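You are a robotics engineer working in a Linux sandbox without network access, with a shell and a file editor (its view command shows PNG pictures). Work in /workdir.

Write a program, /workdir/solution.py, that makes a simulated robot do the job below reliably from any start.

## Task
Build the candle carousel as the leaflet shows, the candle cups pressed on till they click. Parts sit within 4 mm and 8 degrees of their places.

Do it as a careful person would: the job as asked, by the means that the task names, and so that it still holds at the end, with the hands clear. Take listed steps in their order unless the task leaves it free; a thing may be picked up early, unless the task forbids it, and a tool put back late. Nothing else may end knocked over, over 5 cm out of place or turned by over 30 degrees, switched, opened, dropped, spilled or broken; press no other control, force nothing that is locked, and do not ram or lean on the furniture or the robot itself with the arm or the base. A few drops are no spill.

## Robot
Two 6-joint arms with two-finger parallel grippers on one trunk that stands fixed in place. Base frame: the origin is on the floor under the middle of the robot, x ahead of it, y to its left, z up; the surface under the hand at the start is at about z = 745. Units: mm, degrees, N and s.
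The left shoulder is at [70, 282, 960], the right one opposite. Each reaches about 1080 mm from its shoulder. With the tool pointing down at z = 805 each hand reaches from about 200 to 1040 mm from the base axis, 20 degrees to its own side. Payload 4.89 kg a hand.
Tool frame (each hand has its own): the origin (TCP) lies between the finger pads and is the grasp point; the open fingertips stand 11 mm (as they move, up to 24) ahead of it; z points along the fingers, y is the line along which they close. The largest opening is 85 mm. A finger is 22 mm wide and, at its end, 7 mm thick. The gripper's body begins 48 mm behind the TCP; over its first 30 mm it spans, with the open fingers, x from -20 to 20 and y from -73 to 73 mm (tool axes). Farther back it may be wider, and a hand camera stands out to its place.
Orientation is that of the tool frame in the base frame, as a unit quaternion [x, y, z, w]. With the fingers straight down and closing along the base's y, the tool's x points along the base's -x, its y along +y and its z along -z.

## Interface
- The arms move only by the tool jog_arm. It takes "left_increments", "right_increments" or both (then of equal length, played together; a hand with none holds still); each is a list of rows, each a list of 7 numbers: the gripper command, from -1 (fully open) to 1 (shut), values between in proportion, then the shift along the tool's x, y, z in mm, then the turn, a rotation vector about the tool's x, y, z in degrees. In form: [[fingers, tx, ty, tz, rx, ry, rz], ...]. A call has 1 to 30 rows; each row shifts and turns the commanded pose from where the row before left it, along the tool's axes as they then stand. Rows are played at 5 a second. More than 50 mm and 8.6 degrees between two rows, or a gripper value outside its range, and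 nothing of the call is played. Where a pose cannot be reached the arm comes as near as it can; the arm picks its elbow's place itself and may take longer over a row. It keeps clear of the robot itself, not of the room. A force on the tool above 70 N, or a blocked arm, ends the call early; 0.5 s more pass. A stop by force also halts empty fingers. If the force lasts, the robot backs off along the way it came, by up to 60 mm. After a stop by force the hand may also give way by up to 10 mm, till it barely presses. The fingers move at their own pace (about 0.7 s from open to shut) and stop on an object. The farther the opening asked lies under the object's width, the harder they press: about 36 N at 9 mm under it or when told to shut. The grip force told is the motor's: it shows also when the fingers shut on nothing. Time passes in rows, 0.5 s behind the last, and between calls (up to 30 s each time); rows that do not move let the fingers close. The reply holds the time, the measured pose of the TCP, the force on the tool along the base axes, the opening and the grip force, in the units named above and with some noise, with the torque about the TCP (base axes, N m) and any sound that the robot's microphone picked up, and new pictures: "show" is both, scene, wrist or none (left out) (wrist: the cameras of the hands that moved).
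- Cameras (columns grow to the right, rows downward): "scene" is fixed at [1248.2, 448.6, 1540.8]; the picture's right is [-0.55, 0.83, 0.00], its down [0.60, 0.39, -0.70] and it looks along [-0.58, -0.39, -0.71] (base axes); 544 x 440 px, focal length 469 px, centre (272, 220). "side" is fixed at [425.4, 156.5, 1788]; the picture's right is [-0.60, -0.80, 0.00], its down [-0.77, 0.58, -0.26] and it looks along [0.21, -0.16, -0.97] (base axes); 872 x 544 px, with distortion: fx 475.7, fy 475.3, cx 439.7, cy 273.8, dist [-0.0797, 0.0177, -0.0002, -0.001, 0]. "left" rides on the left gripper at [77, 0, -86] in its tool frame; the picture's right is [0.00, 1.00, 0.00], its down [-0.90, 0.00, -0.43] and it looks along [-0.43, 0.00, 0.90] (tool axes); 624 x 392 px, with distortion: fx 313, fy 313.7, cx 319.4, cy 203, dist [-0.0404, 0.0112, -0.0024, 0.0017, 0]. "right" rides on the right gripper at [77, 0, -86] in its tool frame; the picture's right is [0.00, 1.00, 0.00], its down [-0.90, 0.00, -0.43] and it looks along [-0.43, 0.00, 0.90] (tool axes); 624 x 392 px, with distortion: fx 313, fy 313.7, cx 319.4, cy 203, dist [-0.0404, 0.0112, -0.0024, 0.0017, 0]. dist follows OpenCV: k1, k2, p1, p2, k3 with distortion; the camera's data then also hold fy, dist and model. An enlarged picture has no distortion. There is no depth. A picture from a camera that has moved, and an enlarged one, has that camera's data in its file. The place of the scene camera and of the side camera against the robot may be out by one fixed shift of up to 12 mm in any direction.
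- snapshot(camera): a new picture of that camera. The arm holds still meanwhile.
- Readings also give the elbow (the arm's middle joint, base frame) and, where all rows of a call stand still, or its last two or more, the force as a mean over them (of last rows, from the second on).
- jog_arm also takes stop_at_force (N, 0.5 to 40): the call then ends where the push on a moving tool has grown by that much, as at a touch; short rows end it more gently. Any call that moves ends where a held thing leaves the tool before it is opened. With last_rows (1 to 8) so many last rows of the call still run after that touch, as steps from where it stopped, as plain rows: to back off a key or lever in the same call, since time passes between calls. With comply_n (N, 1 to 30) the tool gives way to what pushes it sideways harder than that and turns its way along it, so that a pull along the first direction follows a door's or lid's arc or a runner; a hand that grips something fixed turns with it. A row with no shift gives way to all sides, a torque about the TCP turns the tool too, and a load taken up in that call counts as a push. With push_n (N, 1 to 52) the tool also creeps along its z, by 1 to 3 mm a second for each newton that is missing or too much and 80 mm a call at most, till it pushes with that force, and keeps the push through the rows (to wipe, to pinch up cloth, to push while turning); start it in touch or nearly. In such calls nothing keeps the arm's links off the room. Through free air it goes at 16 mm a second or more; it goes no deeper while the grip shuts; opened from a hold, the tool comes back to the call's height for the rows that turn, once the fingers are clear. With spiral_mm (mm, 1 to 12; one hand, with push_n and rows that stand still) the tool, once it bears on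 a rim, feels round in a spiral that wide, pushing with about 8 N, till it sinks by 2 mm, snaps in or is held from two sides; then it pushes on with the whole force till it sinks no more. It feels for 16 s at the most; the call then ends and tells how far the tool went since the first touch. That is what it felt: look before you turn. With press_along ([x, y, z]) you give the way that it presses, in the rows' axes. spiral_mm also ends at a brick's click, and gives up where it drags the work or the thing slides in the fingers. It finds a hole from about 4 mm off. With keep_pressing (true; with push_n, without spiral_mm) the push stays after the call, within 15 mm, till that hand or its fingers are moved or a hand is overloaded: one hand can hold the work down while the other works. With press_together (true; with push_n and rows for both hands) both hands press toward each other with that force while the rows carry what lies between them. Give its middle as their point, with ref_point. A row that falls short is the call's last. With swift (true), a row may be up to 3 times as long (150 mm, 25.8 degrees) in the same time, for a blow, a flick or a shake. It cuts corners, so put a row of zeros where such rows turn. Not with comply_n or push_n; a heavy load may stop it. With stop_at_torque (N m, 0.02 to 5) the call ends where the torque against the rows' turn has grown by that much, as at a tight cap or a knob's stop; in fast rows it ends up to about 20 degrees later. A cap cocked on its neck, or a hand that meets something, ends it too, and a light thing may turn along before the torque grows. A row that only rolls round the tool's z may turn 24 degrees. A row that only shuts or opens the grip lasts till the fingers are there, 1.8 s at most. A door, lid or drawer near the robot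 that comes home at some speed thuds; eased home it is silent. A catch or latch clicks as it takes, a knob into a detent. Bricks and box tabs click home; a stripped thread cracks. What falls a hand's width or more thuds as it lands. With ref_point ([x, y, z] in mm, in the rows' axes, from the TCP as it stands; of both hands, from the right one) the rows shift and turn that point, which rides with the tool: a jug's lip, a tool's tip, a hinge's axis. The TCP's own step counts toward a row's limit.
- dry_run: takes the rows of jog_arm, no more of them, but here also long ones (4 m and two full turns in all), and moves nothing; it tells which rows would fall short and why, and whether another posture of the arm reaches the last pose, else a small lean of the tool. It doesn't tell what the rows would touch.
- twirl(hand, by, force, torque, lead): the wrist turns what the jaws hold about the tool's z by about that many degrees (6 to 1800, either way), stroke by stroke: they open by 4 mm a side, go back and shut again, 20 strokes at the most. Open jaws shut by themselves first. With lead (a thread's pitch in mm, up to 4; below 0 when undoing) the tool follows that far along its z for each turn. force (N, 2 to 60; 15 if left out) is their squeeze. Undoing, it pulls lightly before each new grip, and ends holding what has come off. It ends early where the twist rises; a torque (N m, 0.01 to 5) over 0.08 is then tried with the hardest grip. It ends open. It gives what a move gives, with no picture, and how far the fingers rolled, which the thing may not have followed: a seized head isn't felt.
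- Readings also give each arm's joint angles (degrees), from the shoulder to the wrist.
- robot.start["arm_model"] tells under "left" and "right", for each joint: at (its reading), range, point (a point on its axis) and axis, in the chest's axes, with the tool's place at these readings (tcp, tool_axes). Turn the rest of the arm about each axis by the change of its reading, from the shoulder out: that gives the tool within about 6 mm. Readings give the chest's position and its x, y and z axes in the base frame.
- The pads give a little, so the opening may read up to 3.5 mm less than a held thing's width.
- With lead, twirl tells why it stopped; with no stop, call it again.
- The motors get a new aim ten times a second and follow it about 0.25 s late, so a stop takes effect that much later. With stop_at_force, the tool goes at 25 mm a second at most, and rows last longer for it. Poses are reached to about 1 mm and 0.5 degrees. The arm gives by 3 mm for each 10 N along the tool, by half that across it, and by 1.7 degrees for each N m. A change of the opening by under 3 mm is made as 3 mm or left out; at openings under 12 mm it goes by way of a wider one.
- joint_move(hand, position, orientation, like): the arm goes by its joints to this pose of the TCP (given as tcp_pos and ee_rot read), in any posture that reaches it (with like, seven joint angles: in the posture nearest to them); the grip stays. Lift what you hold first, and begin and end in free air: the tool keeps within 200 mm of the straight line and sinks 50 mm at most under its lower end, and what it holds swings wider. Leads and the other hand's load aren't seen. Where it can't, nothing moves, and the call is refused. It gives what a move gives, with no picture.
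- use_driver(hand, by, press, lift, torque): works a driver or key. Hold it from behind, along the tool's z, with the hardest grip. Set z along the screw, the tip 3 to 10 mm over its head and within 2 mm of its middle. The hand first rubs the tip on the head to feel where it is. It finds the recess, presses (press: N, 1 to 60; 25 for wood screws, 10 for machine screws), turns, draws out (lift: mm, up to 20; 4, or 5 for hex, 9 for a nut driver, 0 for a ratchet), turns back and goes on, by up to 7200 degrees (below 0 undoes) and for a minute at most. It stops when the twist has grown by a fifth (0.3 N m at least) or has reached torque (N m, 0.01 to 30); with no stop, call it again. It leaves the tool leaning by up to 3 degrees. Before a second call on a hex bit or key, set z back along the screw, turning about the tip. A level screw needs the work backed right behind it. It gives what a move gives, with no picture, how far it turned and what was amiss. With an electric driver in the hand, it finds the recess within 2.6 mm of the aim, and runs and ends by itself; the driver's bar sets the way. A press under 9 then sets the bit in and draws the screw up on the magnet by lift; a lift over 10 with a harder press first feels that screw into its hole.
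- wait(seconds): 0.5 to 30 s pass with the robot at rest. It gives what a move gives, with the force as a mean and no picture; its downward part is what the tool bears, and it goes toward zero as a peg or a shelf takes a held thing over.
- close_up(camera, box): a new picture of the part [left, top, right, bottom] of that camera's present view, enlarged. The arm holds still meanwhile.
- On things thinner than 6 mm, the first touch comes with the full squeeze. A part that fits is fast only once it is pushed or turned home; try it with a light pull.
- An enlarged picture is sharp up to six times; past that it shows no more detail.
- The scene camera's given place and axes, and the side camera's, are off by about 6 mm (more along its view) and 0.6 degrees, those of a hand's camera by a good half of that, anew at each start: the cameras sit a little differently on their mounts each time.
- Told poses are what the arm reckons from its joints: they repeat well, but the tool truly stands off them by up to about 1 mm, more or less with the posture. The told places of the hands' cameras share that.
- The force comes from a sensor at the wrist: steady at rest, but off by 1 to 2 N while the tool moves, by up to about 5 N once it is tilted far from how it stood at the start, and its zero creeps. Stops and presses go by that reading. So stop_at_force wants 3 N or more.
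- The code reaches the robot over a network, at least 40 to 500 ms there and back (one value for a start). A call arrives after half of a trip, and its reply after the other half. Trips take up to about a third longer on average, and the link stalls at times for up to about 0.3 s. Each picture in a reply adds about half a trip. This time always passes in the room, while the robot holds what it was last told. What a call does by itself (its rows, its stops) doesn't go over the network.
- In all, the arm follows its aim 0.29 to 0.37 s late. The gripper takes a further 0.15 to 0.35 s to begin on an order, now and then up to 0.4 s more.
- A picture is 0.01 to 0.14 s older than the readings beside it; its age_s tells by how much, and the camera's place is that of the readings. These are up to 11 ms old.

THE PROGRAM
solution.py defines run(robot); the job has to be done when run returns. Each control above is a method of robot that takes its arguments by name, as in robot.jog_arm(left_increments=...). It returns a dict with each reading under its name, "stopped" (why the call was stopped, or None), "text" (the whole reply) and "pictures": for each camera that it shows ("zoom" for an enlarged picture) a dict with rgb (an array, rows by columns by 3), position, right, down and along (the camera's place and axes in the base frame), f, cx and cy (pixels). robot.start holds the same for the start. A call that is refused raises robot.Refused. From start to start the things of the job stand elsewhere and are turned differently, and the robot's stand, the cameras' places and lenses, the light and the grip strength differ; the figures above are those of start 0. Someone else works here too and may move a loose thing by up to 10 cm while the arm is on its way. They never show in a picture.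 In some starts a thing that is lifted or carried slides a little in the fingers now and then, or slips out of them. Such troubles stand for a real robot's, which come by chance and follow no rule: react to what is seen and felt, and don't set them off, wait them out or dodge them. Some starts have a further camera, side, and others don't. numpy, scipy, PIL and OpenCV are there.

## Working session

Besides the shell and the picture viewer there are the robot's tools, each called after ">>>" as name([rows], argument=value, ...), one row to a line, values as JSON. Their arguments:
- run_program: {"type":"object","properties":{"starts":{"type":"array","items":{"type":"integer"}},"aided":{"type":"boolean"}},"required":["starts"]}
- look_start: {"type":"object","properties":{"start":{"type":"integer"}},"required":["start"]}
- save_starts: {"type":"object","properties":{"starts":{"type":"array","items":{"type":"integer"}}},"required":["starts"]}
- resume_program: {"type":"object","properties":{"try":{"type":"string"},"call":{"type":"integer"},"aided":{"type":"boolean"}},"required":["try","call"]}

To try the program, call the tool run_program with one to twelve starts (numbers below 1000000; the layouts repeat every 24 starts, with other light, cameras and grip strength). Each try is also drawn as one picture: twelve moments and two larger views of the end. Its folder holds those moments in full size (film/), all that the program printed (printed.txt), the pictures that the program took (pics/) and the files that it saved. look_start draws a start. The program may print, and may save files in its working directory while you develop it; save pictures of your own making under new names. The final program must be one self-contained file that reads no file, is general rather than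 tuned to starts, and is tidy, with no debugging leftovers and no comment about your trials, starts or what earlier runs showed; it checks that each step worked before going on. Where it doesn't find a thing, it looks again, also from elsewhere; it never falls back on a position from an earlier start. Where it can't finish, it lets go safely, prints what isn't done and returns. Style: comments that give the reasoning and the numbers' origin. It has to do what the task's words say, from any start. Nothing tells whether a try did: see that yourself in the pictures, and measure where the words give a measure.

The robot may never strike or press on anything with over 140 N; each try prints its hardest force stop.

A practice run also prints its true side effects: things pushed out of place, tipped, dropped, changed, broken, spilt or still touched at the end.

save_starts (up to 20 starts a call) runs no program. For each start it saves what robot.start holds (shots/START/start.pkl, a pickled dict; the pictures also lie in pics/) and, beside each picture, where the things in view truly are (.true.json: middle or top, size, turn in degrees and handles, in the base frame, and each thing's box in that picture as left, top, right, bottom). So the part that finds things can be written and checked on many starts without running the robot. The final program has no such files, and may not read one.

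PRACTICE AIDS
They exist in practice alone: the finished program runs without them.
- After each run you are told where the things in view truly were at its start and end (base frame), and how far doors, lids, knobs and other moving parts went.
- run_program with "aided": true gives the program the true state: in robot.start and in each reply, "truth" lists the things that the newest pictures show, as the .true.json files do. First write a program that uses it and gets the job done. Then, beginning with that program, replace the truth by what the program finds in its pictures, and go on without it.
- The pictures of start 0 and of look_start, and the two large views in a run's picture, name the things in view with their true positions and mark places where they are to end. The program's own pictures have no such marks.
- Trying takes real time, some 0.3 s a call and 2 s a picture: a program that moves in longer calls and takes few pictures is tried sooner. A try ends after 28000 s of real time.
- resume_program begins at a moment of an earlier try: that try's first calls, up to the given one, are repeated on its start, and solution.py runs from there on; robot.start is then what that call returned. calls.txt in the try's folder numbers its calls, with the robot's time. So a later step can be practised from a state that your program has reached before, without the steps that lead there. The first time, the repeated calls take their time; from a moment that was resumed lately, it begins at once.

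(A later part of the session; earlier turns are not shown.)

```bash
cd /workdir; cat src/i_plan.py
```

```text
# ---------------------------------------------------------------------------------------------
# Choosing a grasp that serves both to take a part and to put it somewhere.
# ---------------------------------------------------------------------------------------------

# The turns about its z axis that leave a part as it was; round parts are tried every 15 degrees.
SPINS = {kind: np.arange(0, 360, {**PEG_PERIOD, "vane": 360}.get(kind, 15)) for kind in KIT}
# The widest stretch of a round part that the pads can get at: its diameter, and from and to which height.
BANDS = {"cup": (21, 7.5, 21), "spindle": (5, 30, 137), "turntable": (18, 6, 23), "tree": (21.8, 12, 20),
         "candle": (13.8, 1, 46), "hub": (19.8, 6, 23.5), "finial": (18, 0.7, 11)}
# Where else a part may be taken, the best place first.
OTHER_HEIGHTS = {"spindle": (10, 50, 125), "tree": (4, 30), "candle": (3, 44)}
BITE_SPOTS = {kind: np.outer([(low + high) / 2, *OTHER_HEIGHTS.get(kind, ())], Z)
              for kind, (_, low, high) in BANDS.items()}
BITE_SPOTS["vane"] = np.array([(0, 0, 7.5), (22, 0, 8), (48, 0, 8)])
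STEEPEST = 80.0  # the tool's greatest tilt from upright; beyond it the wrist comes down to the table


class Grasp:
    """hold: the part's pose in the tool's frame. Grasps of a family differ only in where the pads lie."""

    def __init__(self, hold, width, opening, cost=0.0, family=0, rough=False):
        self.hold, self.width, self.opening, self.cost, self.family = hold, width, opening, cost, family
        self.pitch, self.rough = angle_between(hold[:3, 2], -Z), rough
        # Shut farther than this, the fingers are empty. The pads give by 3.5 mm; in a rough grasp a part may twist.
        self.narrowest = min(width - 3.7, 5.0 if rough else np.inf)


def grip_sites(kind):
    """Rows (frame with y along the line of closing, width, the points that pads can bear on, pitches)."""
    if kind == "vane":  # The block's sides; its ends, with one fingertip just short of the blade; its top and bottom.
        return [(shift(7.5 * Z) @ turn(X, roll) @ turn(Z, yaw + side), width,
                 np.array(corners(np.arange(-x, x + 1), [0], np.arange(-z, z + 1))), range(-180, 180, 15))
                for roll, yaw, width, x, z in ((0, 0, 11.1, 7, 7), (0, 90, 15.1, 5, 7), (90, 0, 15, 7, 5))
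                for side in (0, 180)]
    width, low, high = BANDS[kind]
    line = np.array(corners([0], [0], np.arange(low, high + 0.1)))
    if kind not in PEG_PERIOD:
        return [(np.eye(4), width, line, range(-90, 91, 15))]
    # A disc is taken by its boss, or by its 6 mm rim if it lies upside down.
    rim = np.array(corners(np.arange(-2, 3), [0], np.arange(-6, 7)))
    return [(np.eye(4), width, line, range(-45, 46, 15)),
            *((shift([40, 0, 3]) @ turn(Y, 90) @ turn(Z, side), 6, rim, [0]) for side in (-90, 90))]


def pad_places(points, width, patch, rot):
    """A few ways to lay the pads on a patch at one pitch, as (shift in the tool's frame, cost).

    The cost falls as the pads cover more. Besides the best way, there are those that
    give up some of it to keep the fingertips back from whatever the part lies on.
    """
    tip, patch, points = fingertip(width), move(rot, patch), move(rot, points)
    shifts = np.array(corners(np.arange(-10 - patch[:, 0].max(), 10 - patch[:, 0].min()), [0],
                              tip - np.arange(patch[:, 2].min() + 2, patch[:, 2].max() + 12)))
    shifts = shifts[::len(shifts) // 1500 + 1]
    x, _, z = (patch + shifts[:, None]).transpose(2, 0, 1)
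    covered = np.clip(np.minimum.reduce([11 - np.abs(x), tip - 0.5 - z, z - tip + 38]) / 3, 0, 1)
    size = covered.sum(1) ** (0.5 if len(patch) > 120 else 1)
    costs = 24 / np.clip(size, 1, 22) + 0.04 * np.abs(np.sum(covered * x, 1) / (covered.sum(1) + 1e-6))
    # Nothing that stands out beyond the patch may lie under a pad, and nothing may reach the palm.
    proud = points[np.abs(np.abs(points[:, 1]) - width / 2 - 8.5) < 8]
    x, _, z = (proud + shifts[:, None]).transpose(2, 0, 1)
    costs[np.any((np.abs(x) < 12) & (z < tip + 1), 1) | (size < 4.5)] = np.inf
    x, _, z = (points[::5] + shifts[:, None]).transpose(2, 0, 1)
    costs[np.any((np.abs(x) < 26) & (z < -40), 1)] = np.inf
    ahead = [side for side in move(rot, [X, -X, Z, -Z]) if side[2] > 0.1]
    # To stand up a part whose band is under 15 mm long, the fingers have to clear both its side and its foot.
    if len(patch) < 15 and abs(rot[2, 2]) < 0.6:
        ahead += list(move(rot, [np.sign(rot[2, 0]) * X * share - Z for share in (0, 1)]))
    chosen = {int(np.argmin(costs - weight * shifts @ side))
              for side in ahead for weight in (0.01, 0.12, 0.25, 0.45, 0.65, 1)}
    return [(shifts[k], costs[k]) for k in sorted(chosen) if np.isfinite(costs[k])]


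@functools.lru_cache(None)
def grasps(kind):
    """All grasps of a kind of part. At no pitch the fingers come straight down on it."""
    shape, found, family = SHAPES[kind], [], 0
    for frame, width, patch, pitches in grip_sites(kind):
        for pitch, spin in itertools.product(pitches, range(0, PEG_PERIOD.get(kind, 15), 15)):
            family += 1
            rot, own = turn(Y, 180 + pitch), inv(frame) @ turn(Z, spin)
            steep = 0.4 * min(abs(pitch) / 45, 1.5) ** 2
            for at, cost in pad_places(move(own, shape.points), width, patch, rot):
                hold = shift(at) @ rot @ own
                for opening in (round(width + 13), round(width + 7)):
                    if gripper(opening).distance(move(hold, shape.points)).min() > 1:
                        unseen = 0.6 * (move(hold, shape.middle)[0] > 18)  # A blade under the camera is out of view.
                        found.append(Grasp(hold, width, opening, cost + steep + unseen, family))
    return found


def crowding(gaps, least=TIGHTEST):
    """The cost of working with so little room."""
    return np.where(gaps < least, np.inf, np.maximum(5.5 - gaps, 0) ** 2 / 10)


def bites(points, places):
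    """For each place (x, z) of the fingertips: the least and the greatest y of the points between the pads,
    and how far the hold is from square, as the tangent of the friction angle that it needs.

    That angle is the slant of the line between the two contacts, or of a face that the rim of a pad comes down on.
    """
    x, y, z = points.T
    depth = np.minimum(11 - np.abs(x - places[:, :1]), places[:, 1:] - z)
    sides, contacts, slopes = [], [], []
    for sign in (-1, 1):
        inner, actual, outer = (np.where(depth > margin, sign * y, -99).max(1) for margin in (2, 0, -1.5))
        near = (depth > 0) & (sign * y > actual[:, None] - 0.7)
        contacts.append([[np.where(near, way * v, -99).max(1) for way in (1, -1)] for v in (x, z)])
        sides.append(sign * actual)
        slopes.append((outer - inner) / 3.5)
    apart = np.maximum(-(np.array(contacts[0]) + np.array(contacts[1])[:, ::-1]).min(1), 0)
    width = sides[1] - sides[0]
    return *sides, np.where(width > 1, np.maximum(norm(apart.T) / np.maximum(width, 1), np.max(slopes, 0)), np.inf)


def rough_grasps(room, arm, part, random):
    """Grasps that take a part as it lies, by whatever corners the hand can get at. They serve only to move it."""
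    toward, spots = heading(part.centre - arm.kin.shoulder), BITE_SPOTS[part.kind]
    points = move(part.pose, part.shape.points[::len(part.shape.points) // 1200 + 1])
    places = np.array(corners(np.arange(-8, 9, 4), np.arange(-2, 9, 2)))
    rows, tools = [], []
    for family, ((aside, tilt), yaw, spot) in enumerate(itertools.product(
            [(0, 0), *corners(range(0, 360, 45), (13, 27)), (0, 42)], range(0, 180, 15), spots)):
        frame = shift(move(part.pose, spot)) @ leaning(toward + aside, tilt, yaw + random.uniform(0, 15))
        local = move(inv(frame), points)
        low, high, slant = bites(local[np.abs(local[:, 0]) < 21], places)
        for k in np.flatnonzero((slant < 0.62) & (high - low < 36)):
            width = high[k] - low[k]
            tip = frame @ shift([places[k, 0], (low[k] + high[k]) / 2, places[k, 1] - fingertip(width)])
            cost = 4 + 4 * slant[k] + 0.05 * abs(places[k, 0]) + 0.15 * (8 - places[k, 1]) + norm(spot - spots[0]) / 15
            for side, slack in itertools.product((0, 180), (12, 6)):
                tools.append(tip @ turn(Z, side))
                rows.append((width, 2 * np.ceil((width + slack) / 2), cost, 2 * family + side // 180))
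    widths, openings, costs, families = np.reshape(rows, (-1, 4)).T
    tools, gaps = np.reshape(tools, (-1, 4, 4)), (openings - widths) / 2
    near = np.vstack([move(thing.pose, thing.shape.points) for thing in room.things(part)])
    near = near[norm(near - part.centre) < 70][::3]
    good = room.elbow_room(arm, tools) > MARGIN
    for opening in np.unique(openings):
        for some in np.array_split(np.flatnonzero(good & (openings == opening)), 10):
            hand = fingers(int(opening))
            to_ground = room.ground.nearest(move_each(tools[some], hand.points[::3]), 6) + GROUND_GRACE
            to_things = hand.nearest(move_each(inv(tools[some]), np.vstack([near, points[::6]])), 6)
            gaps[some] = np.min([gaps[some], to_ground, to_things], 0)
    totals = np.where(good, costs + crowding(gaps), np.inf)
    order = np.argsort(totals)[:np.isfinite(totals).sum()]
    best = order[np.sort(np.unique(families[order], return_index=True)[1])][:200]
    return [Grasp(inv(tools[k]) @ part.pose, widths[k], int(openings[k]), costs[k], -1 - families[k], rough=True)
            for k in best]


def squared(kind, hold, planned, width):
    """What has become of a rough hold: the pads' distance tells whether the part has twisted to lie flat on them."""
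    closing, centre = hold[1, :3], move(hold, BITE_SPOTS[kind][0])
    frame, flat, *_ = min(grip_sites(kind),
                          key=lambda site: angle_between(site[0][:3, 1], closing) + 20 * abs(site[1] - width))
    if abs(width - planned) < abs(width - flat):
        return hold
    face = frame[:3, 1] if kind == "vane" else closing * [1, 1, 0]
    return shift(centre * [1, 0, 1]) @ swing(hold[:3, :3] @ face, Y) @ shift(-centre) @ hold


class Stance:
    """A tool pose with a part at a target, and the straight moves from there into free air, loaded and open."""

    def __init__(self, grasp, target, tool, lift, retreat):
        self.grasp, self.target, self.tool, self.lift, self.retreat = grasp, target, tool, lift, retreat

    def allows(self, room, arm, tool):
        """Whether a corrected pose is near enough to do without new planning. It isn't once the part has slid.

        Each degree moves the forearm by 5 mm, so its room is checked again.
        """
        change = offset(tool, self.tool)
        return norm(change[:3]) < 5 and np.degrees(norm(change[3:])) < 5 and room.elbow_room(arm, tool[None])[0] > 6


class Stances:
    """For each grasp, the tool poses that have a part at any of some targets, and their costs.

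    Costs start from what is quick to tell and only rise, so the slow tests are run on the cheapest alone.
    """

    def __init__(self, room, arm, part, options, targets, penalties=0.0, drop=0.0, least=TIGHTEST):
        """drop: from how high over the mat the part may be let go, where a finger would be under it."""
        self.room, self.arm, self.part, self.options, self.least = room, arm, part, options, least
        self.spins = len(SPINS[part.kind])
        # A part that has fallen into the carousel may have to come out from under a disc.
        self.slants = (0, 0.6, 2.5) if targets[0] is part.pose and room.from_axis(part.centre) < 110 else (0,)
        poses = np.array([t @ turn(Z, a) for t in targets for a in SPINS[part.kind]])
        self.tools = poses @ inv([g.hold for g in options])[:, None]
        good = angle_between(self.tools[..., :3, 2], -Z) < STEEPEST
        self.gaps, raised = np.full(good.shape, -99.0), np.zeros(good.shape)
        for tools, fine, gaps, up, g in zip(self.tools, good, self.gaps, raised, options):
            outline = move_each(tools[fine], gripper(g.opening).corners)
            up[fine] = np.clip(room.mat[2, 3] + 2 - outline[..., 2].min(1, initial=np.inf), 0, drop)
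            tools[:, 2, 3] += up
            outline = outline + up[fine, None, None] * Z
            # Nor may the hand hang below the table's edge, where its camera would see nothing.
            over_table = outline[..., 2].min(1, initial=np.inf) - room.mat[2, 3] + MAT_THICKNESS
            gaps[fine] = np.minimum(room.ground.nearest(outline, 6), over_table) + GROUND_GRACE
        good &= self.gaps >= least
        good[good] = room.elbow_room(arm, self.tools[good]) > MARGIN
        self.gaps = np.minimum(self.gaps, [[(g.opening - g.width) / 2] for g in options])
        # An upright tool, a bent elbow and a wrist near its middle leave the most room for corrections.
        q = arm.kin.solve(self.tools[good])[0]
        self.costs = np.full(good.shape, np.inf)
        self.costs[good] = (0.3 * (angle_between(self.tools[good][:, :3, 2], -Z) / 45) ** 2
                            + np.maximum(35 - q[:, 2], 0) / 20 + np.maximum(np.abs(q[:, 4] - 90) - 50, 0) / 20
                            + 0.3 * np.abs(q[:, 5]) / 180 + np.maximum(np.abs(q[:, 5]) - 160, 0) / 10)
        self.costs += np.repeat(np.broadcast_to(penalties, len(targets)), self.spins) + raised / 4
        self.totals = self.costs + crowding(self.gaps, least)
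        self.tested, self.found = np.zeros(good.shape, bool), {}

    def settle(self, g):
        """The cheapest stance with one grasp if it has passed all tests; else runs the next test and gives None."""
        room, arm, part, grasp = self.room, self.arm, self.part, self.options[g]
        k = int(self.totals[g].argmin())
        if (g, k) in self.found:
            return self.found[g, k]
        others = room.things(part)
        if not self.tested[g, k]:
            untested = np.isfinite(self.totals[g]) & ~self.tested[g]
            some = [i for i in np.argsort(self.totals[g]) if untested[i]][:10]
            self.tested[g, some] = True
            gap = room.gaps(arm, self.tools[g, some], grasp.opening, things=others)
        else:
            some, tool = k, self.tools[g, k]
            there = Thing(part.kind, part.shape, tool @ grasp.hold)
            touching = [thing for thing in others if there.touches(thing)]
            gap, outward = -99.0, unit((there.centre - room.base.centre) * [1, 1, 0])
            for slant in self.slants:
                if gap < self.least:
                    lift, gap = room.shaft(arm, tool, unit(Z + slant * outward), grasp.width, others,
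                                           (part, grasp.hold), touching, self.least)
            retreat, open_gap = None, -99.0
            # Open fingers leave in the plane of their pads: as steeply as that allows, or else backward.
            for way, things in ((unit(Z - tool[2, 1] * tool[:3, 1]), others + [there]), (-tool[:3, 2], others)):
                if gap >= self.least > open_gap:
                    retreat, open_gap = room.shaft(arm, tool, way, grasp.opening, things, least=self.least)
            gap = min(gap, open_gap)
            self.found[g, k] = Stance(grasp, k // self.spins, tool, lift, retreat)
        self.gaps[g, some] = np.minimum(self.gaps[g, some], gap)
        self.totals[g] = self.costs[g] + crowding(self.gaps[g], self.least)
        return None


def cheapest(ends, limit=np.inf):
    """The cost and the stances of the best grasp for all these ends of a move, or None if it is over the limit."""
    options = ends[0].options
    own, families = np.array([g.cost for g in options]), np.array([g.family for g in options])
    weary = np.zeros(len(options))
    for _ in range(700):
        totals = own + sum(end.totals.min(1) for end in ends)
        g = int(np.argmin(np.where(totals < limit, totals + weary, np.inf)))
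        if not totals[g] < limit:
            break
        stances = list(itertools.takewhile(bool, (end.settle(g) for end in ends)))
        if len(stances) == len(ends):
            return totals[g], stances
        # A grasp that holds up is tested to the end. Like grasps fail alike, so other families get a turn first.
        weary[families == families[g]] += 0.03
        weary[g] = max(weary[g] - 0.15, -0.5)
    return None


def plan_move(room, part, options, handicaps, *targets):
    """(arm, stance for taking, stance for putting) to get a part to one of the targets, or None."""
    best, limit = None, np.inf
    for arm, handicap in sorted(handicaps.items(), key=lambda item: item[1]):
        hopeful = np.isfinite(Stances(room, arm, part, options, [part.pose]).totals).any(1)
        some = list(itertools.compress(options, hopeful))
        result = some and cheapest([Stances(room, arm, part, some, [part.pose]),
                                    Stances(room, arm, part, some, *targets)], limit - handicap)
        if result:
            best, limit = (arm, *result[1]), result[0] + handicap
    return best


def lay_bys(room, part, rests, random):
    """Poses in which to put a part down on free spots of the mat for a new grasp, and their costs.

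    The costs have some noise, so that a second go at a part doesn't repeat the first.
    """
    grid = move(room.mat, corners(np.arange(-120, 81, 20), np.arange(-380, 381, 20), [0]))
    taken = np.vstack([move(thing.pose, thing.shape.points[::7]) for thing in room.things(part)])
    free = np.array([norm(taken[:, :2] - spot[:2]).min() for spot in grid])
    away = room.from_axis(grid)
    costs = (np.maximum(60 - free, 0) / 15 + np.abs(away - 220) / 200 + norm(grid - part.centre) / 250
             + np.maximum(150 - room.from_edge(grid), 0) / 40)
    footprint = norm(move(rests[0], part.shape.corners - part.shape.middle)[:, :2]).max()
    costs[(free < footprint + 8) | (away < 150)] = np.inf
    spots, poses, penalties = [], [], []
    while np.isfinite(costs).any() and len(spots) < 8:
        spots.append((grid[costs.argmin()], costs.min()))
        costs[norm(grid - spots[-1][0]) < 70] = np.inf
    for (spot, cost), (rank, rest) in itertools.product(spots, enumerate(rests)):
        lowest = move(rest, part.shape.corners)[:, 2].min()
        lying = shift(-move(rest, part.shape.middle) * [1, 1, 0] - lowest * Z) @ rest
        for yaw in np.arange(0, 360, 30) if part.kind in (*PEG_PERIOD, "vane") or rest[2, 2] < 1 else [0]:
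            t = shift(spot) @ turn(Z, yaw) @ lying
            # The next grasp comes from the top, which had best lean toward the robot. A vane's leans to its left.
            top = np.cross(Z, t[:3, 0]) if part.kind == "vane" else t[:3, 2]
            poses.append(t)
            penalties.append(cost + 0.7 * rank + 1 + np.dot(top[:2], unit(spot[:2])) + random.uniform(0, 0.5))
    return poses, penalties


def shove_merit(room, part, points, stroke):
    """The room that a part gains by a stroke, less what stands in its way. 2 mm up, it is clear of what bears it."""
    slid = points + 2 * Z + np.linspace(0, 1, 9)[:, None, None] * stroke
    gaps = [thing.shape.nearest(move(inv(thing.pose), slid), 20) for thing in room.things(part)]
    gaps = np.min([*gaps, room.leaflet.nearest(slid, 20), room.ground.nearest(slid, 20) + 18], 0)
    end = part.centre + stroke
    freedom = np.minimum([room.from_axis(end), room.from_edge(end), *room.leaflet.distance(end[None])], [130, 120, 80])
    return gaps[-1] + 4 * min(gaps.min() - min(gaps[0], 0), 0) + freedom.sum() / 3


def plan_shove(room, arms, part, random):
    """(arm, tool pose, way in, stroke) for the shut fingertips to push a part toward open ground, or None."""
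    others, points = room.things(part), move(part.pose, part.shape.points[::len(part.shape.points) // 500 + 1])
    taken = np.vstack([move(thing.pose, thing.shape.points[::3]) for thing in others])
    taken = taken[norm(taken - part.centre) < part.shape.radius + 110]
    strokes = [ring(length, a) for length, a in corners((20, 35, 50), range(0, 360, 20))]
    strokes.sort(key=lambda stroke: random.uniform(0, 5) - shove_merit(room, part, points, stroke))
    for stroke, arm in itertools.product(strokes[:30], arms):
        ahead = (points - part.centre) @ unit(stroke)
        back = points[np.argmin(ahead + norm(points - part.centre - np.outer(ahead, unit(stroke))))]
        # Hands at random, upright or leaning, with their tips just behind the part and deep enough to catch it.
        draws = random.uniform((8, 0, 0, -10, 0), (18, 6, 360, 55, 360), (300, 5))
        tools = np.array([shift(back - behind * unit(stroke) - deep * Z) @ leaning(azimuth, max(tilt, 0), yaw)
                          for behind, deep, azimuth, tilt, yaw in draws]) @ shift(-fingertip(0) * Z)
        tools = tools[np.argsort(tools[:, 2, 3] * 0.2 + tools[:, 2, 2])]
        for share, near in ((0, np.vstack([taken, points])), (1, taken), (0.5, taken)):
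            moved = shift(share * stroke) @ tools
            free = fingers(0).nearest(move_each(inv(moved), near), 2) > TIGHTEST
            tools = tools[free & (room.elbow_room(arm, moved) > MARGIN)]
        for tool in tools[:12]:
            path = np.array([shift(share * stroke) @ tool for share in np.linspace(0, 1, 11)])
            if room.gaps(arm, path, 0, things=others).min() >= TIGHTEST:
                way, gap = room.shaft(arm, tool, -tool[:3, 2], 0, room.things())
                if gap >= TIGHTEST:
                    return arm, tool, way, stroke
    return None
```

```bash
cd /workdir; cat src/j_bench.py
```

```text
# ---------------------------------------------------------------------------------------------
# Looking round the bench, and keeping the room's model true to it.
# ---------------------------------------------------------------------------------------------

# In the leaflet's order: what each kind goes on, its seats there, and how far it slides to get home.
SEATS = {"cup": ("base", [shift(ring(PIN_CIRCLE, a, BASE_TOP)) for a in (0, 120, 240)], 6),
         "spindle": ("base", [shift(BASE_TOP * Z)], BUSH_TOP - BASE_TOP),
         "turntable": ("spindle", [shift(COLLAR_TOP * Z) @ turn(Z, 60)], 140 - COLLAR_TOP),
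         "tree": ("turntable", [shift(ring(PEG_CIRCLE, a, 6)) for a in (0, 120, 240)], 9),
         "candle": ("cup", [shift(9 * Z)], 12),
         "hub": ("spindle", [shift(122 * Z) @ turn(Z, 30)], 18),
         "vane": ("hub", [turn(Z, a) @ shift([TAB_CIRCLE, 0, 6]) for a in range(0, 360, 60)], 12),
         "finial": ("hub", [shift(24 * Z)], 8)}
WORKTOP = np.array([(-195, -530), (260, 500)])  # where parts can lie within reach, in the mat's frame


class Impasse(Exception):
    """The job cannot be finished."""


def seat_pose(kind, parent, seat):
    return parent.pose @ SEATS[kind][1][seat]


def first_sight(robot, arms):
    """The mat's pose from the first pictures; failing that, from new ones with the hands higher and tipped outward."""
    pictures = robot.start["pictures"]
    for _ in range(3):
        views = {name: whole_view(picture) for name, picture in pictures.items()}
        mat = find_mat(list(views.values()))
        if mat is not None:
            return fit(MAT + BASE.placed(BASE_ON_MAT), mat, [views[arm.name] for arm in arms],
                       belief((10, 10, 1), (0.1, 0.1, 1.5)), 15)
        for arm in arms:
            arm.go(shift(40 * Z) @ arm.aim @ turn(Y, -8))
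        pictures = {name: robot.snapshot(camera=name)["pictures"][name] for name in pictures}
    raise Impasse("the mat with the kit is nowhere to be seen")


class Bench:
    """Only one arm is out over the mat at a time; the other one waits, drawn back."""

    def __init__(self, robot):
        self.arms = [Arm(robot, name) for name in ("left", "right")]
        self.room = Room(self.arms, first_sight(robot, self.arms))
        self.base = self.room.base
        self.ready, self.active = [], None  # the arms whose cameras are calibrated, and the one that is out
        self.random = np.random.default_rng(2)

    # Getting about

    def travel(self, arm, goal, opening=None):
        """Takes the tool through free air to the goal. Tells whether there was a way.

        The fingers are set only there: where the way begins, the spindle may still stand between their links.
        """
        arm.withdraw()
        start, path = arm.aim, self.room.route(arm, goal)
        if path and not arm.jog(path):
            row = int(np.argmin([norm(t[:3, 3] - arm.at[:3, 3]) for t in path]))
            arm.way_out = [start, start, *path][row]  # two rows back along the way it came
            raise Setback(f"the {arm.name} arm was stopped on its way", arm.at[:3, 3])
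        if path and opening not in (None, arm.asked):
            arm.grip(opening)
        return bool(path)

    def enter(self, arm, tool, way, height, opening=None):
        """Goes to free air along `way` from a tool pose, and from there in to that height over it."""
        self.use(arm)
        if not self.travel(arm, shift(way) @ tool, opening):
            raise Setback(f"the {arm.name} arm finds no way")
        arm.way_out = arm.aim
        if norm(way) > height and not arm.creep(shift(height * unit(way)) @ tool):
            raise Setback("something is in the hand's way", tool[:3, 3])

    def park(self, arm):
        toward = heading(self.room.mat[:3, 3] - arm.kin.shoulder)
        for reach, part, height in itertools.product((370, 430, 500), (0.3, 0.6, 1), (1080, 1020)):
            place = arm.kin.shoulder * [1, 1, 0] + ring(reach, part * toward, height)
            if self.travel(arm, shift(place) @ leaning(0, 0, part * toward), 0):
                return

    def use(self, arm):
        if self.active not in (None, arm):
            self.park(self.active)
            self.active.out = False
        self.active, arm.out = arm, True

    def arm_for(self, point, loyalty=80.0):
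        """The nearer arm; the one that is out stays at work unless it is that much farther off."""
        if self.active and self.active.held:
            return self.active
        return min(self.ready, key=lambda arm: norm(point - arm.kin.shoulder) - loyalty * (arm is self.active))

    def views_of(self, arm, points, count, but=(), turns=None, **options):
        """Pictures of these points from different sides."""
        self.use(arm)
        arm.withdraw()
        toward = heading(points.mean(0) - arm.kin.shoulder)
        turns = turns or [leaning(toward, tilt, toward) for tilt in (10, 0, 30)]
        tools = self.room.outlooks(arm, points, turns, count, but, **options)
        tools.sort(key=lambda tool: norm(tool[:3, 3] - arm.aim[:3, 3]))
        return [arm.look(points) for tool in tools if self.travel(arm, tool)]

    # Getting started

    def feel(self, arm, base):
        """The base's pose with its height as a fingertip finds it, and how sure that height is.

        Pictures alone leave a doubt of about 1 mm between the base's height and the camera's.
        """
        toward = heading(base[:3, 3] - arm.kin.shoulder)
        tool = shift(base[:3, 3] + ring(-40, toward, BASE_TOP + fingertip(0))) @ leaning(0, 0, toward)
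        way, gap = self.room.shaft(arm, shift(15 * Z) @ tool, Z, 0, self.room.things())
        if gap >= TIGHTEST:
            self.enter(arm, tool, way + 15 * Z, 5, 0)
            if not arm.creep(shift(-5 * Z) @ tool, 3, 1) and abs(arm.at[2, 3] - tool[2, 3]) < 3:
                return shift((arm.at[2, 3] - tool[2, 3]) * Z) @ base, 0.1
        return base, 3

    def calibrate(self, arm):
        """Learns how a hand's camera sits, with the hand turned and tipped every way over the base."""
        toward, views = heading(self.base.centre - arm.kin.shoulder), []
        for tilt, roll in ((30, 0), (10, 90), (15, 170), (0, 0), (10, -90), (30, -110)):
            views += self.views_of(arm, self.base.outline(9), 1, [self.base], [leaning(toward, tilt, toward - roll)])
        if len(views) < 3:
            return
        mount, base = fit_mount(self.base.pose, 3, views)
        if support(BASE, base, views) < 0.55:
            self.find_base(views)
            return
        mount, base = fit_mount(*self.feel(arm, base), views)
        if not self.ready:
            self.base.pose = base
            self.room.lay_out(shift((base[2, 3] - self.room.mat[2, 3]) * Z) @ self.room.mat)
        arm.mount, arm.tint = mount, mat_tint(views, self.room.mat, self.room.blockers())
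        if norm(self.base.pose[:3, 3] - base[:3, 3]) < 3:  # Any more than that, and the base has been moved.
            arm.bias = self.base.pose[:3, 3] - base[:3, 3]
        else:
            self.base.pose = base
        self.ready.append(arm)

    def get_bearings(self):
        for arm in self.arms:
            self.park(arm)
        for arm in self.arms * 2:
            if arm not in self.ready and norm(self.base.centre - arm.kin.shoulder) < 1060:
                self.calibrate(arm)
        if not self.ready:
            raise Impasse("no hand camera gets a clear view of the base")
        mat = self.room.mat
        behind = move(mat, corners(np.linspace(180, 400, 3), np.linspace(-300, 300, 5), (0, 220)))
        for arm in self.ready[::-1]:
            toward = heading(behind.mean(0) - arm.kin.shoulder)
            turns = [leaning(toward, tilt, heading(mat[:3, 0])) for tilt in (30, 15)]
            leaflet = find_leaflet(self.views_of(arm, behind, 3, turns=turns, distances=(450, 550)), mat)
            if leaflet:
                self.room.leaflet = leaflet
                break
        views = self.sweep()
        whole = join([MAT] + [shape.placed(t) for shape, t in FIXTURES])
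        self.room.lay_out(fit(whole, mat, views, belief((5, 5, 0.02), (0.01, 0.01, 1)), 8, [(BASE, self.base.pose)]))
        # The spindle has too little colour to be found by it, so its holder is the first place to look.
        self.room.parts.append(Thing("spindle", SHAPES["spindle"], self.room.mat @ FIXTURES[-1][1]))
        self.review(views, *WORKTOP, self.room.parts[-1])
        if not self.missing().get("spindle"):
            self.room.clutter = SHAPES["candle"].high[2] + 6

    # Loose parts

    def loose(self, kind=None):
        return [p for p in self.room.parts if p is not self.base and not p.parent and kind in (None, p.kind)]

    def missing(self):
        """How many of each kind are unaccounted for."""
        known = [p.kind for p in self.room.parts] + [arm.held[0].kind for arm in self.arms if arm.held]
        return {kind: n - known.count(kind) for kind, n in KIT.items() if n > known.count(kind)}

    def sweep(self, jitter=0.0):
        """Pictures of the whole worktop, two of each of twelve overlapping tiles."""
        mat, views = self.room.mat, []
        tile = np.array(corners(np.linspace(-85, 85, 4), np.linspace(-140, 140, 4), (0, 30)))
        tiles = [move(mat, tile + [x, y, 0] + jitter * self.random.uniform(-1, 1, 3) * [1, 1, 0])
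                 for y in (-390, -140, 110, 360) for x in (-130, 10, 150)]
        for arm in sorted(self.ready, key=lambda arm: arm is not self.active):
            for points in tiles:
                if self.arm_for(points.mean(0), 0) is arm:
                    toward = heading(points.mean(0) - arm.kin.shoulder)
                    turns = [leaning(toward, tilt, heading(mat[:3, 0])) for tilt in (0, 15, 30)]
                    views += self.views_of(arm, points, 2, turns=turns, distances=(300, 380))
        return views

    def review(self, views, low, high, doubted=None):
        """Brings the loose parts up to date with the views, and looks for missing ones in a box of the mat's frame.

        A part is struck off if its colour has gone; the doubted one is unless its edges are confirmed too.
        """
        loose = self.loose()
        finder = Finder(self.room, views, loose)
        for part in loose:
            best = finder.best_views(part.centre)
            clear = [view for view in best if view.sees(part.outline(), finder.known).mean() > 0.8]
            if len(clear) >= 2 or part is doubted:
                seen = finder.refine(part.kind, part.pose, best)
                if seen:
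                    part.pose = seen.pose
                elif part is doubted or finder.judge(part.kind, part.pose, clear).colour < 0.15:
                    self.room.strike(part)
        if self.missing():
            found = Finder(self.room, views).find(self.missing(), low, high)
            self.room.parts += [Thing(seen.kind, SHAPES[seen.kind], seen.pose) for seen in found]
        for part in self.loose():
            self.adopt(part)

    def scan(self, point, radius, doubted=None):
        """Looks over the worktop round a point."""
        local = move(inv(self.room.mat), point)
        middle = np.clip(local[:2], *WORKTOP)
        low, high = np.clip([middle - radius, middle + radius], *WORKTOP)
        points = move(self.room.mat, corners(*np.linspace(low, high, 3).T, (0, np.clip(local[2], 20, 150))))
        self.review(self.views_of(self.arm_for(point), points, 3), low, high, doubted)

    def search(self, kind):
        """Looks for a missing part all over the worktop, and then closely wherever its colour shows."""
        views = self.sweep(40)
        self.review(views, *WORKTOP)
        if kind == "spindle":  # Upright in its holder or in the bush, it shows no colour of its own.
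            for t in (self.room.fixtures[-1].pose, seat_pose(kind, self.base, 0)):
                if kind in self.missing():
                    self.room.parts.append(Thing(kind, SHAPES[kind], t))
                    self.scan(self.room.parts[-1].centre, 40, self.room.parts[-1])
        for seed in list(itertools.islice(Finder(self.room, views).seeds(TELLING_PAINT[kind], *WORKTOP), 5)):
            if kind in self.missing():
                self.scan(seed, 25 + 1.5 * SHAPES[kind].radius)

    # The carousel

    def free_seats(self, kind):
        on, seats, _ = SEATS[kind]
        return [(parent, seat) for parent in self.room.parts for seat in range(len(seats))
                if parent.kind == on and (parent.parent or parent is self.base)
                and not any((p.kind, p.parent, p.seat) == (kind, parent, seat) for p in self.room.parts)]

    def mount(self, part, parent, seat):
        """Enters a part as being in its seat. Only a disc keeps the turn that it was seen to have."""
        part.parent, part.seat = parent, seat
        if part.kind not in PEG_PERIOD:
            self.room.set_pose(part, seat_pose(part.kind, parent, seat))

    @staticmethod
    def sits(kind, t, seat):
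        """Whether a part at this pose is home, well within the 4 mm and 8 degrees asked for.

        A disc that is level at the right height can only be on the spindle, whose own place is harder to measure.
        """
        miss = inv(seat) @ t
        askew = np.degrees(norm(rotvec(miss))) if kind == "vane" else angle_between(miss[:3, 2], Z)
        return abs(miss[2, 3]) < 2.2 and norm(miss[:2, 3]) < (10 if kind in PEG_PERIOD else 3.5) and askew < 6.5

    def adopt(self, part):
        """A loose part that is seen in a free seat belongs to the carousel."""
        for parent, seat in self.free_seats(part.kind):
            if self.sits(part.kind, part.pose, seat_pose(part.kind, parent, seat)):
                self.mount(part, parent, seat)

    def follow(self, thing, views, reach=3.0):
        """Measures anew where a piece of the carousel is: the base slides, the spindle leans and the discs spin."""
        fixed = [p for p in self.room.parts if p.parent is thing and "spindle" not in (p.kind, thing.kind)]
        shape = join([thing.shape] + [p.shape.placed(inv(thing.pose) @ p.pose) for p in fixed])
        blockers = self.room.blockers(thing, *fixed)
        guess, prior = thing.pose, belief((3, 3, 0.02), (0.01, 0.01, 3))
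        if thing.parent:
            guess, prior = seat_pose(thing.kind, thing.parent, thing.seat), belief((2, 2, 0.4), (1, 1, 3))
            guess = guess @ turn(Z, heading((inv(guess) @ thing.pose)[:3, 0]))
        t = fit(shape, guess, views, prior, reach, blockers, np.zeros(3), thing.pose)
        if thing.kind in PEG_PERIOD or reach > 3:
            half = 180 if fixed else PEG_PERIOD.get(thing.kind, 120) // 2
            spin = max(range(-half, half, 3),
                       key=lambda a: support(shape, t @ turn(Z, a), views[:2], blockers, 1.2) - abs(a) / 5000)
            t = fit(shape, guess @ turn(Z, spin), views, prior, 2, blockers, np.zeros(3), t @ turn(Z, spin))
        if support(shape, t, views, blockers) < 0.45:
            return False
        if thing.kind == "spindle":  # The discs on it are measured better by themselves.
            thing.pose = t
        else:
            self.room.set_pose(thing, t)
        return True

    def find_base(self, views):
        """Finds the base by its colour after it has been moved, by up to 100 mm or a little more."""
        steps = np.arange(-126, 127, 6)
        poses = np.array([shift(self.room.mat[:3, :2] @ xy) for xy in corners(steps, steps)]) @ self.base.pose
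        finder = Finder(self.room, views, [p for p in self.room.parts if p is self.base or p.parent])
        before = self.base.pose
        self.room.set_pose(self.base, poses[finder.colour(BASE, poses, views)[0].argmax()])
        if not self.follow(self.base, views, 8):
            self.room.set_pose(self.base, before)

    def seated(self, part, views):
        """Whether the views show a part in its seat."""
        if part.kind in ("spindle", *PEG_PERIOD):
            self.follow(part, views)
        seen = Finder(self.room, views, [part]).refine(part.kind, part.pose, views, 2)
        return seen.edges > 0.4 and self.sits(part.kind, seen.pose, seat_pose(part.kind, part.parent, part.seat))

    def verify(self, part):
        """Looks closely at a part that ought to be in its seat. If it is not, it counts as loose or as missing."""
        parent, arm, views = part.parent, self.arm_for(part.centre), []
        both = part.outline(12) if parent is self.base else np.vstack([part.outline(), parent.outline()])
        for points, count, but in ((both, 2, [part, parent]), (part.outline(15), 3, [part])):
            views += self.views_of(arm, points, count, but)
            self.follow(parent, views)
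            if self.seated(part, views):
                return True
        part.parent = part.seat = None
        self.scan(part.centre, 60, part)
        return part.parent is not None

    def inspect(self):
        """Goes over the whole carousel. Tells whether all its parts are still in their seats."""
        built = [p for p in self.room.parts if p.parent]
        points = np.vstack([p.outline() for p in [self.base, *built]])
        views = self.views_of(self.arm_for(self.base.centre), points, 4, [self.base, *built])
        if not self.follow(self.base, views):
            self.find_base(views)
        for disc in (p for p in built if p.kind in PEG_PERIOD):
            self.follow(disc, views)
        # From the top down: what bears a seated part is in its own seat, though little of it may show.
        # A cup that has clicked stays on.
        sound = True
        for part in sorted(built, key=lambda p: -list(SEATS).index(p.kind)):
            if part.kind != "cup" and not any(p.parent is part for p in self.room.parts):
                sound &= self.seated(part, views) or self.verify(part)
        return sound
```

```bash
cd /workdir; cat src/k_job.py
```

```text
# ---------------------------------------------------------------------------------------------
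# Building.
# ---------------------------------------------------------------------------------------------

GIVE = 0.3  # mm that the arm gives along the tool for each newton

# The ways to put a part down for a new grasp: first those that leave it right side up, then those that leave
# it on its side, as half a turn takes two goes. A vane rolled by -50 to 35 degrees settles right side up;
# so do a cup, a finial and a disc that lean by much less than the 55, 38 and 80 degrees at which they would tip over.
LAY_BY_RESTS = {"cup": [[np.eye(4), turn(Y, 25)], [RESTS["cup"][3]]], "spindle": [RESTS["spindle"][1:]],
                "finial": [[np.eye(4), turn(Y, 20)]], **{disc: [[np.eye(4), turn(Y, 30)]] for disc in PEG_PERIOD},
                "vane": [[RESTS["vane"][0], *(turn(X, roll) for roll in (0, -48, 30))],
                         [turn(X, roll) for roll in (-90, 90, -108, 104)]]}


class Job(Bench):
    def lacking(self):
        """The kinds that are not yet all in the carousel, in the leaflet's order, with how many are not."""
        built = [p.kind for p in self.room.parts if p.parent]
        return {kind: KIT[kind] - built.count(kind) for kind in SEATS if built.count(kind) < KIT[kind]}

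    def seat_targets(self, kind):
        """The free seats, their poses and their costs. Far seats go first, as fewer grasps reach them."""
        seats = self.free_seats(kind)
        poses = [seat_pose(kind, *seat) for seat in seats]
        ranges = np.array([min(norm(t[:3, 3] - arm.kin.shoulder) for arm in self.ready) for t in poses])
        return seats, poses, (ranges.max() - ranges) / 60

    def lay_by_targets(self, part, *others):
        """Sets of poses to put a part down in, with costs and the drop allowed; last come those that don't right it."""
        for rests in LAY_BY_RESTS.get(part.kind, [[np.eye(4)]]) + [[pose(t[:3, :3])] for t in (part.pose, *others)]:
            poses, penalties = lay_bys(self.room, part, rests, self.random)
            if poses:
                yield poses, penalties, 12 if part.kind == "vane" or rests[0][2, 2] < 1 else 0

    def plan(self, part):
        """(arm, stance for taking, stance for putting): to a seat if some grasp serves for that, or to a lay-by."""
        arm = self.arm_for(part.centre)
        handicaps = {other: 1.5 * (other is not arm) for other in self.ready}
        if part.kind not in (*PEG_PERIOD, "vane"):
            part.pose = part.pose @ turn(Z, heading(part.pose[2, :3]))  # so that one spin has the fingers close level
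        # A cup is pressed on hard, and under that load a leaning arm would give way sideways.
        options = [g for g in grasps(part.kind) if part.kind != "cup" or g.pitch < 20]
        plan = plan_move(self.room, part, options, handicaps, *self.seat_targets(part.kind)[1:])
        part.regrasp = not plan
        if part.regrasp:
            rough = [g for other in self.ready for g in rough_grasps(self.room, other, part, self.random)]
            options = grasps(part.kind) + rough
            plans = (plan_move(self.room, part, options, handicaps, *targets) for targets in self.lay_by_targets(part))
            plan = next(filter(None, plans), None)
        return plan

    def fetch(self, kind):
        """Takes up one more part of a kind, with a grasp that can seat it if there is one."""
        for first in (True, False, False, False):
            if kind in self.missing() and (first or not self.loose(kind)):
                self.search(kind)
        if kind not in self.lacking():  # It has turned up in its seat.
            return
        if not self.loose(kind):
            raise Impasse(f"a {kind} is nowhere to be found")
        # First what lies on the carousel, and then what the arm that is out can take.
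        part = min(self.loose(kind), key=lambda p: (p.tries, norm(p.centre - self.base.centre) > 100,
                                                    self.arm_for(p.centre) is not self.active, -p.centre[2]))
        part.tries += 1
        arm, was = self.arm_for(part.centre), part.centre
        local = move(inv(self.room.mat), was)
        views = self.views_of(arm, part.outline(22), 3, [part])
        self.review(views, local - 60, local + 60, part)
        near = [p for p in self.loose(kind) if p is part or norm(p.centre - was) < 30]
        if not near:
            raise Setback(f"a {kind} is no longer where it was", was)
        part = min(near, key=lambda p: norm(p.centre - was))
        plan = self.plan(part)
        if plan:
            self.pick(plan[0], part, plan[1])
        elif part.tries > 1:  # By now any neighbour of its kind that can be taken has gone.
            self.shove(part)
            raise Setback(f"a {kind} lay where no grasp gets at it", part.centre)

    def shove(self, part):
        """Pushes a part out of a tight place, with too little force to harm what it may meet."""
        plan = plan_shove(self.room, sorted(self.ready, key=lambda arm: arm is not self.active), part, self.random)
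        if plan:
            arm, tool, way, stroke = plan
            self.enter(arm, tool, way, 0, 0)
            self.room.strike(part)
            arm.creep(shift(stroke) @ tool, 5, 2)
            arm.creep(tool)

    def pick(self, arm, part, stance):
        grasp, blockers = stance.grasp, self.room.blockers(part)
        part.pose = stance.tool @ grasp.hold
        self.enter(arm, stance.tool, stance.retreat, 35, grasp.opening)
        # A last look: the part may have been moved, and from here the arm's own errors cancel.
        view = arm.look(part.outline(8))
        t = fit(part.shape, part.pose, [view], belief(0.6, 1), 2, blockers)
        in_view = len(visible_edges(part.shape, t, view, blockers)[0]) > 30
        if in_view and support(part.shape, t, [view], blockers) < 0.35:
            self.room.strike(part)
            raise Setback(f"a {part.kind} is no longer where it was", part.centre)
        tool = t @ inv(grasp.hold)
        arm.creep(tool, 6, 4)
        short = (inv(arm.at) @ tool)[:3, 3]
        if norm(short) > (2.5 if part.tries < 2 else 4):  # A shallower hold will do rather than none.
            grasp.cost += 0.5  # so that another grasp gets its turn
            raise Setback("something is in the fingers' way", part.centre)
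        arm.grip(0)
        if not grasp.narrowest < arm.opening < grasp.width + 2:
            grasp.cost += 0.5
            arm.grip(grasp.opening)
            raise Setback(f"the fingers have not shut squarely on a {part.kind}", part.centre)
        self.room.parts.remove(part)
        part.tries = 0
        hold = shift(short * [1, 0, 1]) @ grasp.hold  # The fingers have centred it.
        if grasp.rough:
            hold = squared(part.kind, hold, grasp.width, arm.opening)
        arm.held, arm.grasp, arm.narrowest = (part, hold), grasp, grasp.narrowest
        self.lift(arm, shift(stance.lift) @ tool)
        self.check_hold(arm)

    def lift(self, arm, top):
        """Raises a part into free air. Near the table's edge it goes slantwise toward the mat, if there is room."""
        arm.way_out = top
        if self.room.from_edge(top[:3, 3]) < 75:
            clear = shift((MAT_THICKNESS + 5) * Z) @ arm.aim
            for slant in (1.5, 0.7):
                way, gap = self.room.shaft(arm, clear, unit(Z + slant * self.room.mat[:3, 0]), arm.opening,
                                           self.room.things(), arm.held, least=4)
                if gap > 0 and arm.creep(clear, 15):
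                    arm.way_out = shift(way) @ clear
                    break
        arm.withdraw()

    def check_hold(self, arm, also=np.zeros((0, 3))):
        """Measures how the part lies in the fingers. Gives the picture, which shows the points in `also` too."""
        part, hold = arm.held
        view = arm.look(np.vstack([move(arm.at @ hold, 1.1 * part.shape.corners), also]))
        shape, tool = part.shape, view.tool
        view.blockers = [(fingers(round(arm.opening) - 2), tool)]  # Edges that graze a pad show poorly.
        pads = np.array([0, 0, fingertip(arm.opening) - 7])
        guess, pivot = tool @ hold, move(inv(hold), pads)
        if part.kind in PEG_PERIOD:  # A disc rolls a little as the pads close on its boss.
            rolled = [guess @ turn(Z, a) for a in sorted(range(-20, 21, 2), key=abs)]
            guess = max(rolled, key=lambda t: support(shape, t, [view]))
        # Between the pads a part can slide in their plane and turn about the line of closing, and little else.
        # One picture tells little along its line of sight, so the plainer story wins unless it fits clearly worse.
        plumb = tool @ turn(Y, -np.degrees(np.arctan2(tool[2, 0], -tool[2, 2])))
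        firm, sagged = belief((0.7, 0.5, 0.7), 1, tool), belief((0.7, 0.5, 5), 1, plumb)
        swung = belief((3, 0.5, 5), (1.5, 15, 1.5), plumb)
        poses = [fit(shape, guess, [view], prior, reach, pivot=pivot)
                 for prior, reach in ((firm, 2), (sagged, 5), (swung, 5))]
        scores = [support(shape, t, [view], slack=0.35) for t in poses]
        if max(scores) < 0.6:
            starts = [tool @ shift([x, 0, z]) @ turn_about(pads, Y, a) @ hold
                      for x, z, a in corners(range(-9, 10, 3), range(-6, 16, 3), range(-30, 31, 10))]
            start = max(starts, key=lambda t: support(shape, t, [view], slack=1.5))
            poses.append(fit(shape, guess, [view], swung, 3, pivot=pivot, start=start))
            scores.append(support(shape, poses[-1], [view], slack=0.35))
        t = poses[int(np.argmax(np.maximum(scores, 0.42) + [0.13, 0.09, 0, 0][:len(scores)]))]
        arm.held = (part, inv(tool) @ t)
        view.blockers.append((shape, t))
        return view

    def stance_for(self, arm, *targets):
        """The best way to have the part in the hand at one of the targets, or None.

        The hold has been measured by now, so the gaps that were planned for its errors may be used up.
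        """
        part, hold = arm.held
        grasp = Grasp(hold, arm.grasp.width, arm.grasp.opening)
        result = cheapest([Stances(self.room, arm, part, [grasp], *targets, least=0.2)])
        return result and result[1][0]

    def let_go(self, arm, stance):
        """Opens the fingers, once the arm no longer presses, and takes the hand away."""
        if arm.force[2] > 3:
            arm.go(shift(GIVE * (arm.force[2] - 1.5) * Z) @ arm.aim)
        (part, hold), arm.held = arm.held, None
        part.pose, part.tries = arm.at @ hold, 0
        self.room.parts.append(part)
        arm.grip(stance.grasp.opening)
        arm.way_out = shift(stance.retreat) @ arm.aim

    def put_down(self, arm):
        """Puts the part in the hand down on a free spot of the mat."""
        part, hold = arm.held
        stances = (self.stance_for(arm, *targets) for targets in self.lay_by_targets(part, DOWN @ hold))
        stance = next(filter(None, stances), None)
        if not stance:
            raise Impasse(f"there is no place to put a {part.kind} down")
        self.enter(arm, stance.tool, stance.lift, 25)
        if part.tries < 3:
            part.tries += 1
            self.check_hold(arm)
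        tool = stance.tool @ stance.grasp.hold @ inv(arm.held[1])
        if not stance.allows(self.room, arm, tool):
            return
        if arm.creep(shift(5 * Z) @ tool, 5):
            arm.creep(shift(-1.5 * Z) @ tool, 4, 1.5)
        self.let_go(arm, stance)
        arm.withdraw()

    def insert(self, arm):
        """Seats the part in the hand."""
        part = arm.held[0]
        part.tries += 1
        seats, poses, penalties = self.seat_targets(part.kind)
        stance = part.tries <= 4 and self.stance_for(arm, poses, penalties)
        if not stance:
            arm.grasp.cost += 1  # so that another grasp gets its turn
            part.regrasp, part.tries = True, 0
            return
        parent, seat = seats[stance.target]
        depth = SEATS[part.kind][2]
        mouth = move(poses[stance.target], np.array(corners((-18, 18), (-18, 18), (depth - 12, depth + 4))))
        toward = heading(parent.centre - arm.kin.shoulder)
        turns = [stance.tool] + [leaning(toward, tilt, toward) for tilt in (0, 25)]
        views = self.views_of(arm, np.vstack([parent.outline(5), mouth]), 2, [parent], turns)
        if not self.follow(parent, views):
            raise Setback(f"the {parent.kind} is not as it was", parent.centre)
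        stance = self.stance_for(arm, [seat_pose(part.kind, parent, seat)])
        if not stance:
            return
        home = inv(parent.pose) @ stance.tool @ stance.grasp.hold
        self.enter(arm, stance.tool, stance.lift, depth + 14)
        self.follow(parent, views + [self.check_hold(arm, mouth)])
        home = parent.pose @ home
        if not (stance.allows(self.room, arm, home @ inv(arm.held[1])) and self.push_home(arm, home, depth)):
            return
        if part.kind == "finial":
            self.set_plumb(arm)
        self.let_go(arm, stance)
        self.mount(part, parent, seat)
        arm.withdraw()
        if part.kind != "cup" and not self.verify(part):
            raise Setback(f"a {part.kind} has not stayed in its seat", part.centre)

    def push_home(self, arm, home, depth):
        """Slides the part in the hand to its pose `home` from `depth` mm above. Tells whether it got there."""
        def tool_at(height):
            return home @ shift(height * Z) @ inv(arm.held[1])

        def height():
            return (inv(home) @ arm.at @ arm.held[1])[2, 3]

        # The chamfers take up about 2 mm. A repeated try aims a little to one side, another one each time.
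        tries = arm.held[0].tries
        home = shift(ring(1.2 * (tries > 2), self.random.uniform(0, 360))) @ home
        if not arm.go(tool_at(depth + 10), stop_at_force=6) or not arm.creep(tool_at(depth + 2), 6, 3):
            return False
        if depth > 40 and arm.creep(tool_at(depth - 10), 6, 2):
            arm.creep(tool_at(10))  # Once threaded, a long way is gone faster.
        if arm.held[0].kind != "cup":
            for force in (5, 8, 12):
                arm.creep(tool_at(-5), force, 2)
                if height() < 1.5:
                    return True
            return False
        arm.creep(tool_at(-5), 5, 2)
        if height() > depth + 0.5:
            return False
        # A cup's catch holds it 3 to 5 mm high. Aiming below the seat loads the arm like a spring, up to about 60 N.
        for under in (3, 6, 9, 12, 14):
            arm.go(tool_at(-under), 2)
            clicked = "snap" in arm.text or "click" in arm.text
            if clicked or arm.stopped or arm.force[2] > 55:
                break
        arm.go(tool_at(0), 3)
        if not clicked:
            self.check_hold(arm)
        return clicked or height() < 1.5

    def set_plumb(self, arm):
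        """Draws the finial over the base's middle: the spindle has play in its bush, and the vanes made it lean."""
        t = arm.aim @ arm.held[1]
        plumb = pose((swing(t[:3, 2], Z) @ t)[:3, :3], [*self.base.pose[:2, 3], t[2, 3]])
        arm.creep(plumb @ inv(arm.held[1]), 5, 1)

    def recover(self, setback):
        """Takes stock after a setback: first of the carousel, if that may have suffered, then of the loose parts."""
        if self.active:
            self.active.withdraw()
        if setback.near is not None:
            if self.room.from_axis(setback.near) < 170:
                self.inspect()
            self.scan(setback.near, 130)

    def build(self):
        """Each round does what comes next for the carousel as it is seen to be, so mishaps are made good."""
        self.get_bearings()
        setback, idle, fewest = None, 0, sum(KIT.values())
        while idle < 24:  # rounds since the carousel last grew; a part takes two, or four with a new grasp
            try:
                idle, lacking, last, setback = idle + 1, self.lacking(), setback, None
                if sum(lacking.values()) < fewest:
                    idle, fewest = 0, sum(lacking.values())
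                due, held = next(iter(lacking), None), self.active.held
                if last:
                    self.recover(last)
                elif held and (held[0].regrasp or held[0].kind != due):
                    self.put_down(self.active)
                elif held:
                    self.insert(self.active)
                elif due:
                    self.fetch(due)
                elif self.inspect():
                    return
            except Setback as trouble:
                setback = trouble
                print(f"Setback: {trouble}.")
        raise Impasse("the tries for the next part are used up")

    def finish(self):
        """Puts down what is still held and takes the hands clear."""
        arm = self.active
        for _ in range(4):
            try:
                while arm and arm.held:
                    self.put_down(arm)
                if arm:
                    self.park(arm)
                return
            except (Setback, Impasse):
                if arm.held and arm.way_out is None:  # Failing a free spot, straight down onto whatever is there.
                    top, arm.held = arm.aim, None
                    arm.creep(shift((self.room.mat[2, 3] - top[2, 3]) * Z) @ top, 4)
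                    arm.grip(arm.grasp.opening)
                    arm.way_out = top


def run(robot):
    job = None
    try:
        job = Job(robot)
        job.build()
        print("The carousel is built.")
    except (Impasse, Setback, robot.Refused) as reason:
        left = ", ".join(f"{n} x {kind}" for kind, n in (job.lacking() if job else KIT).items())
        print(f"Not done, as {reason}. Not in the carousel: {left}.")
    if job:
        job.finish()
```

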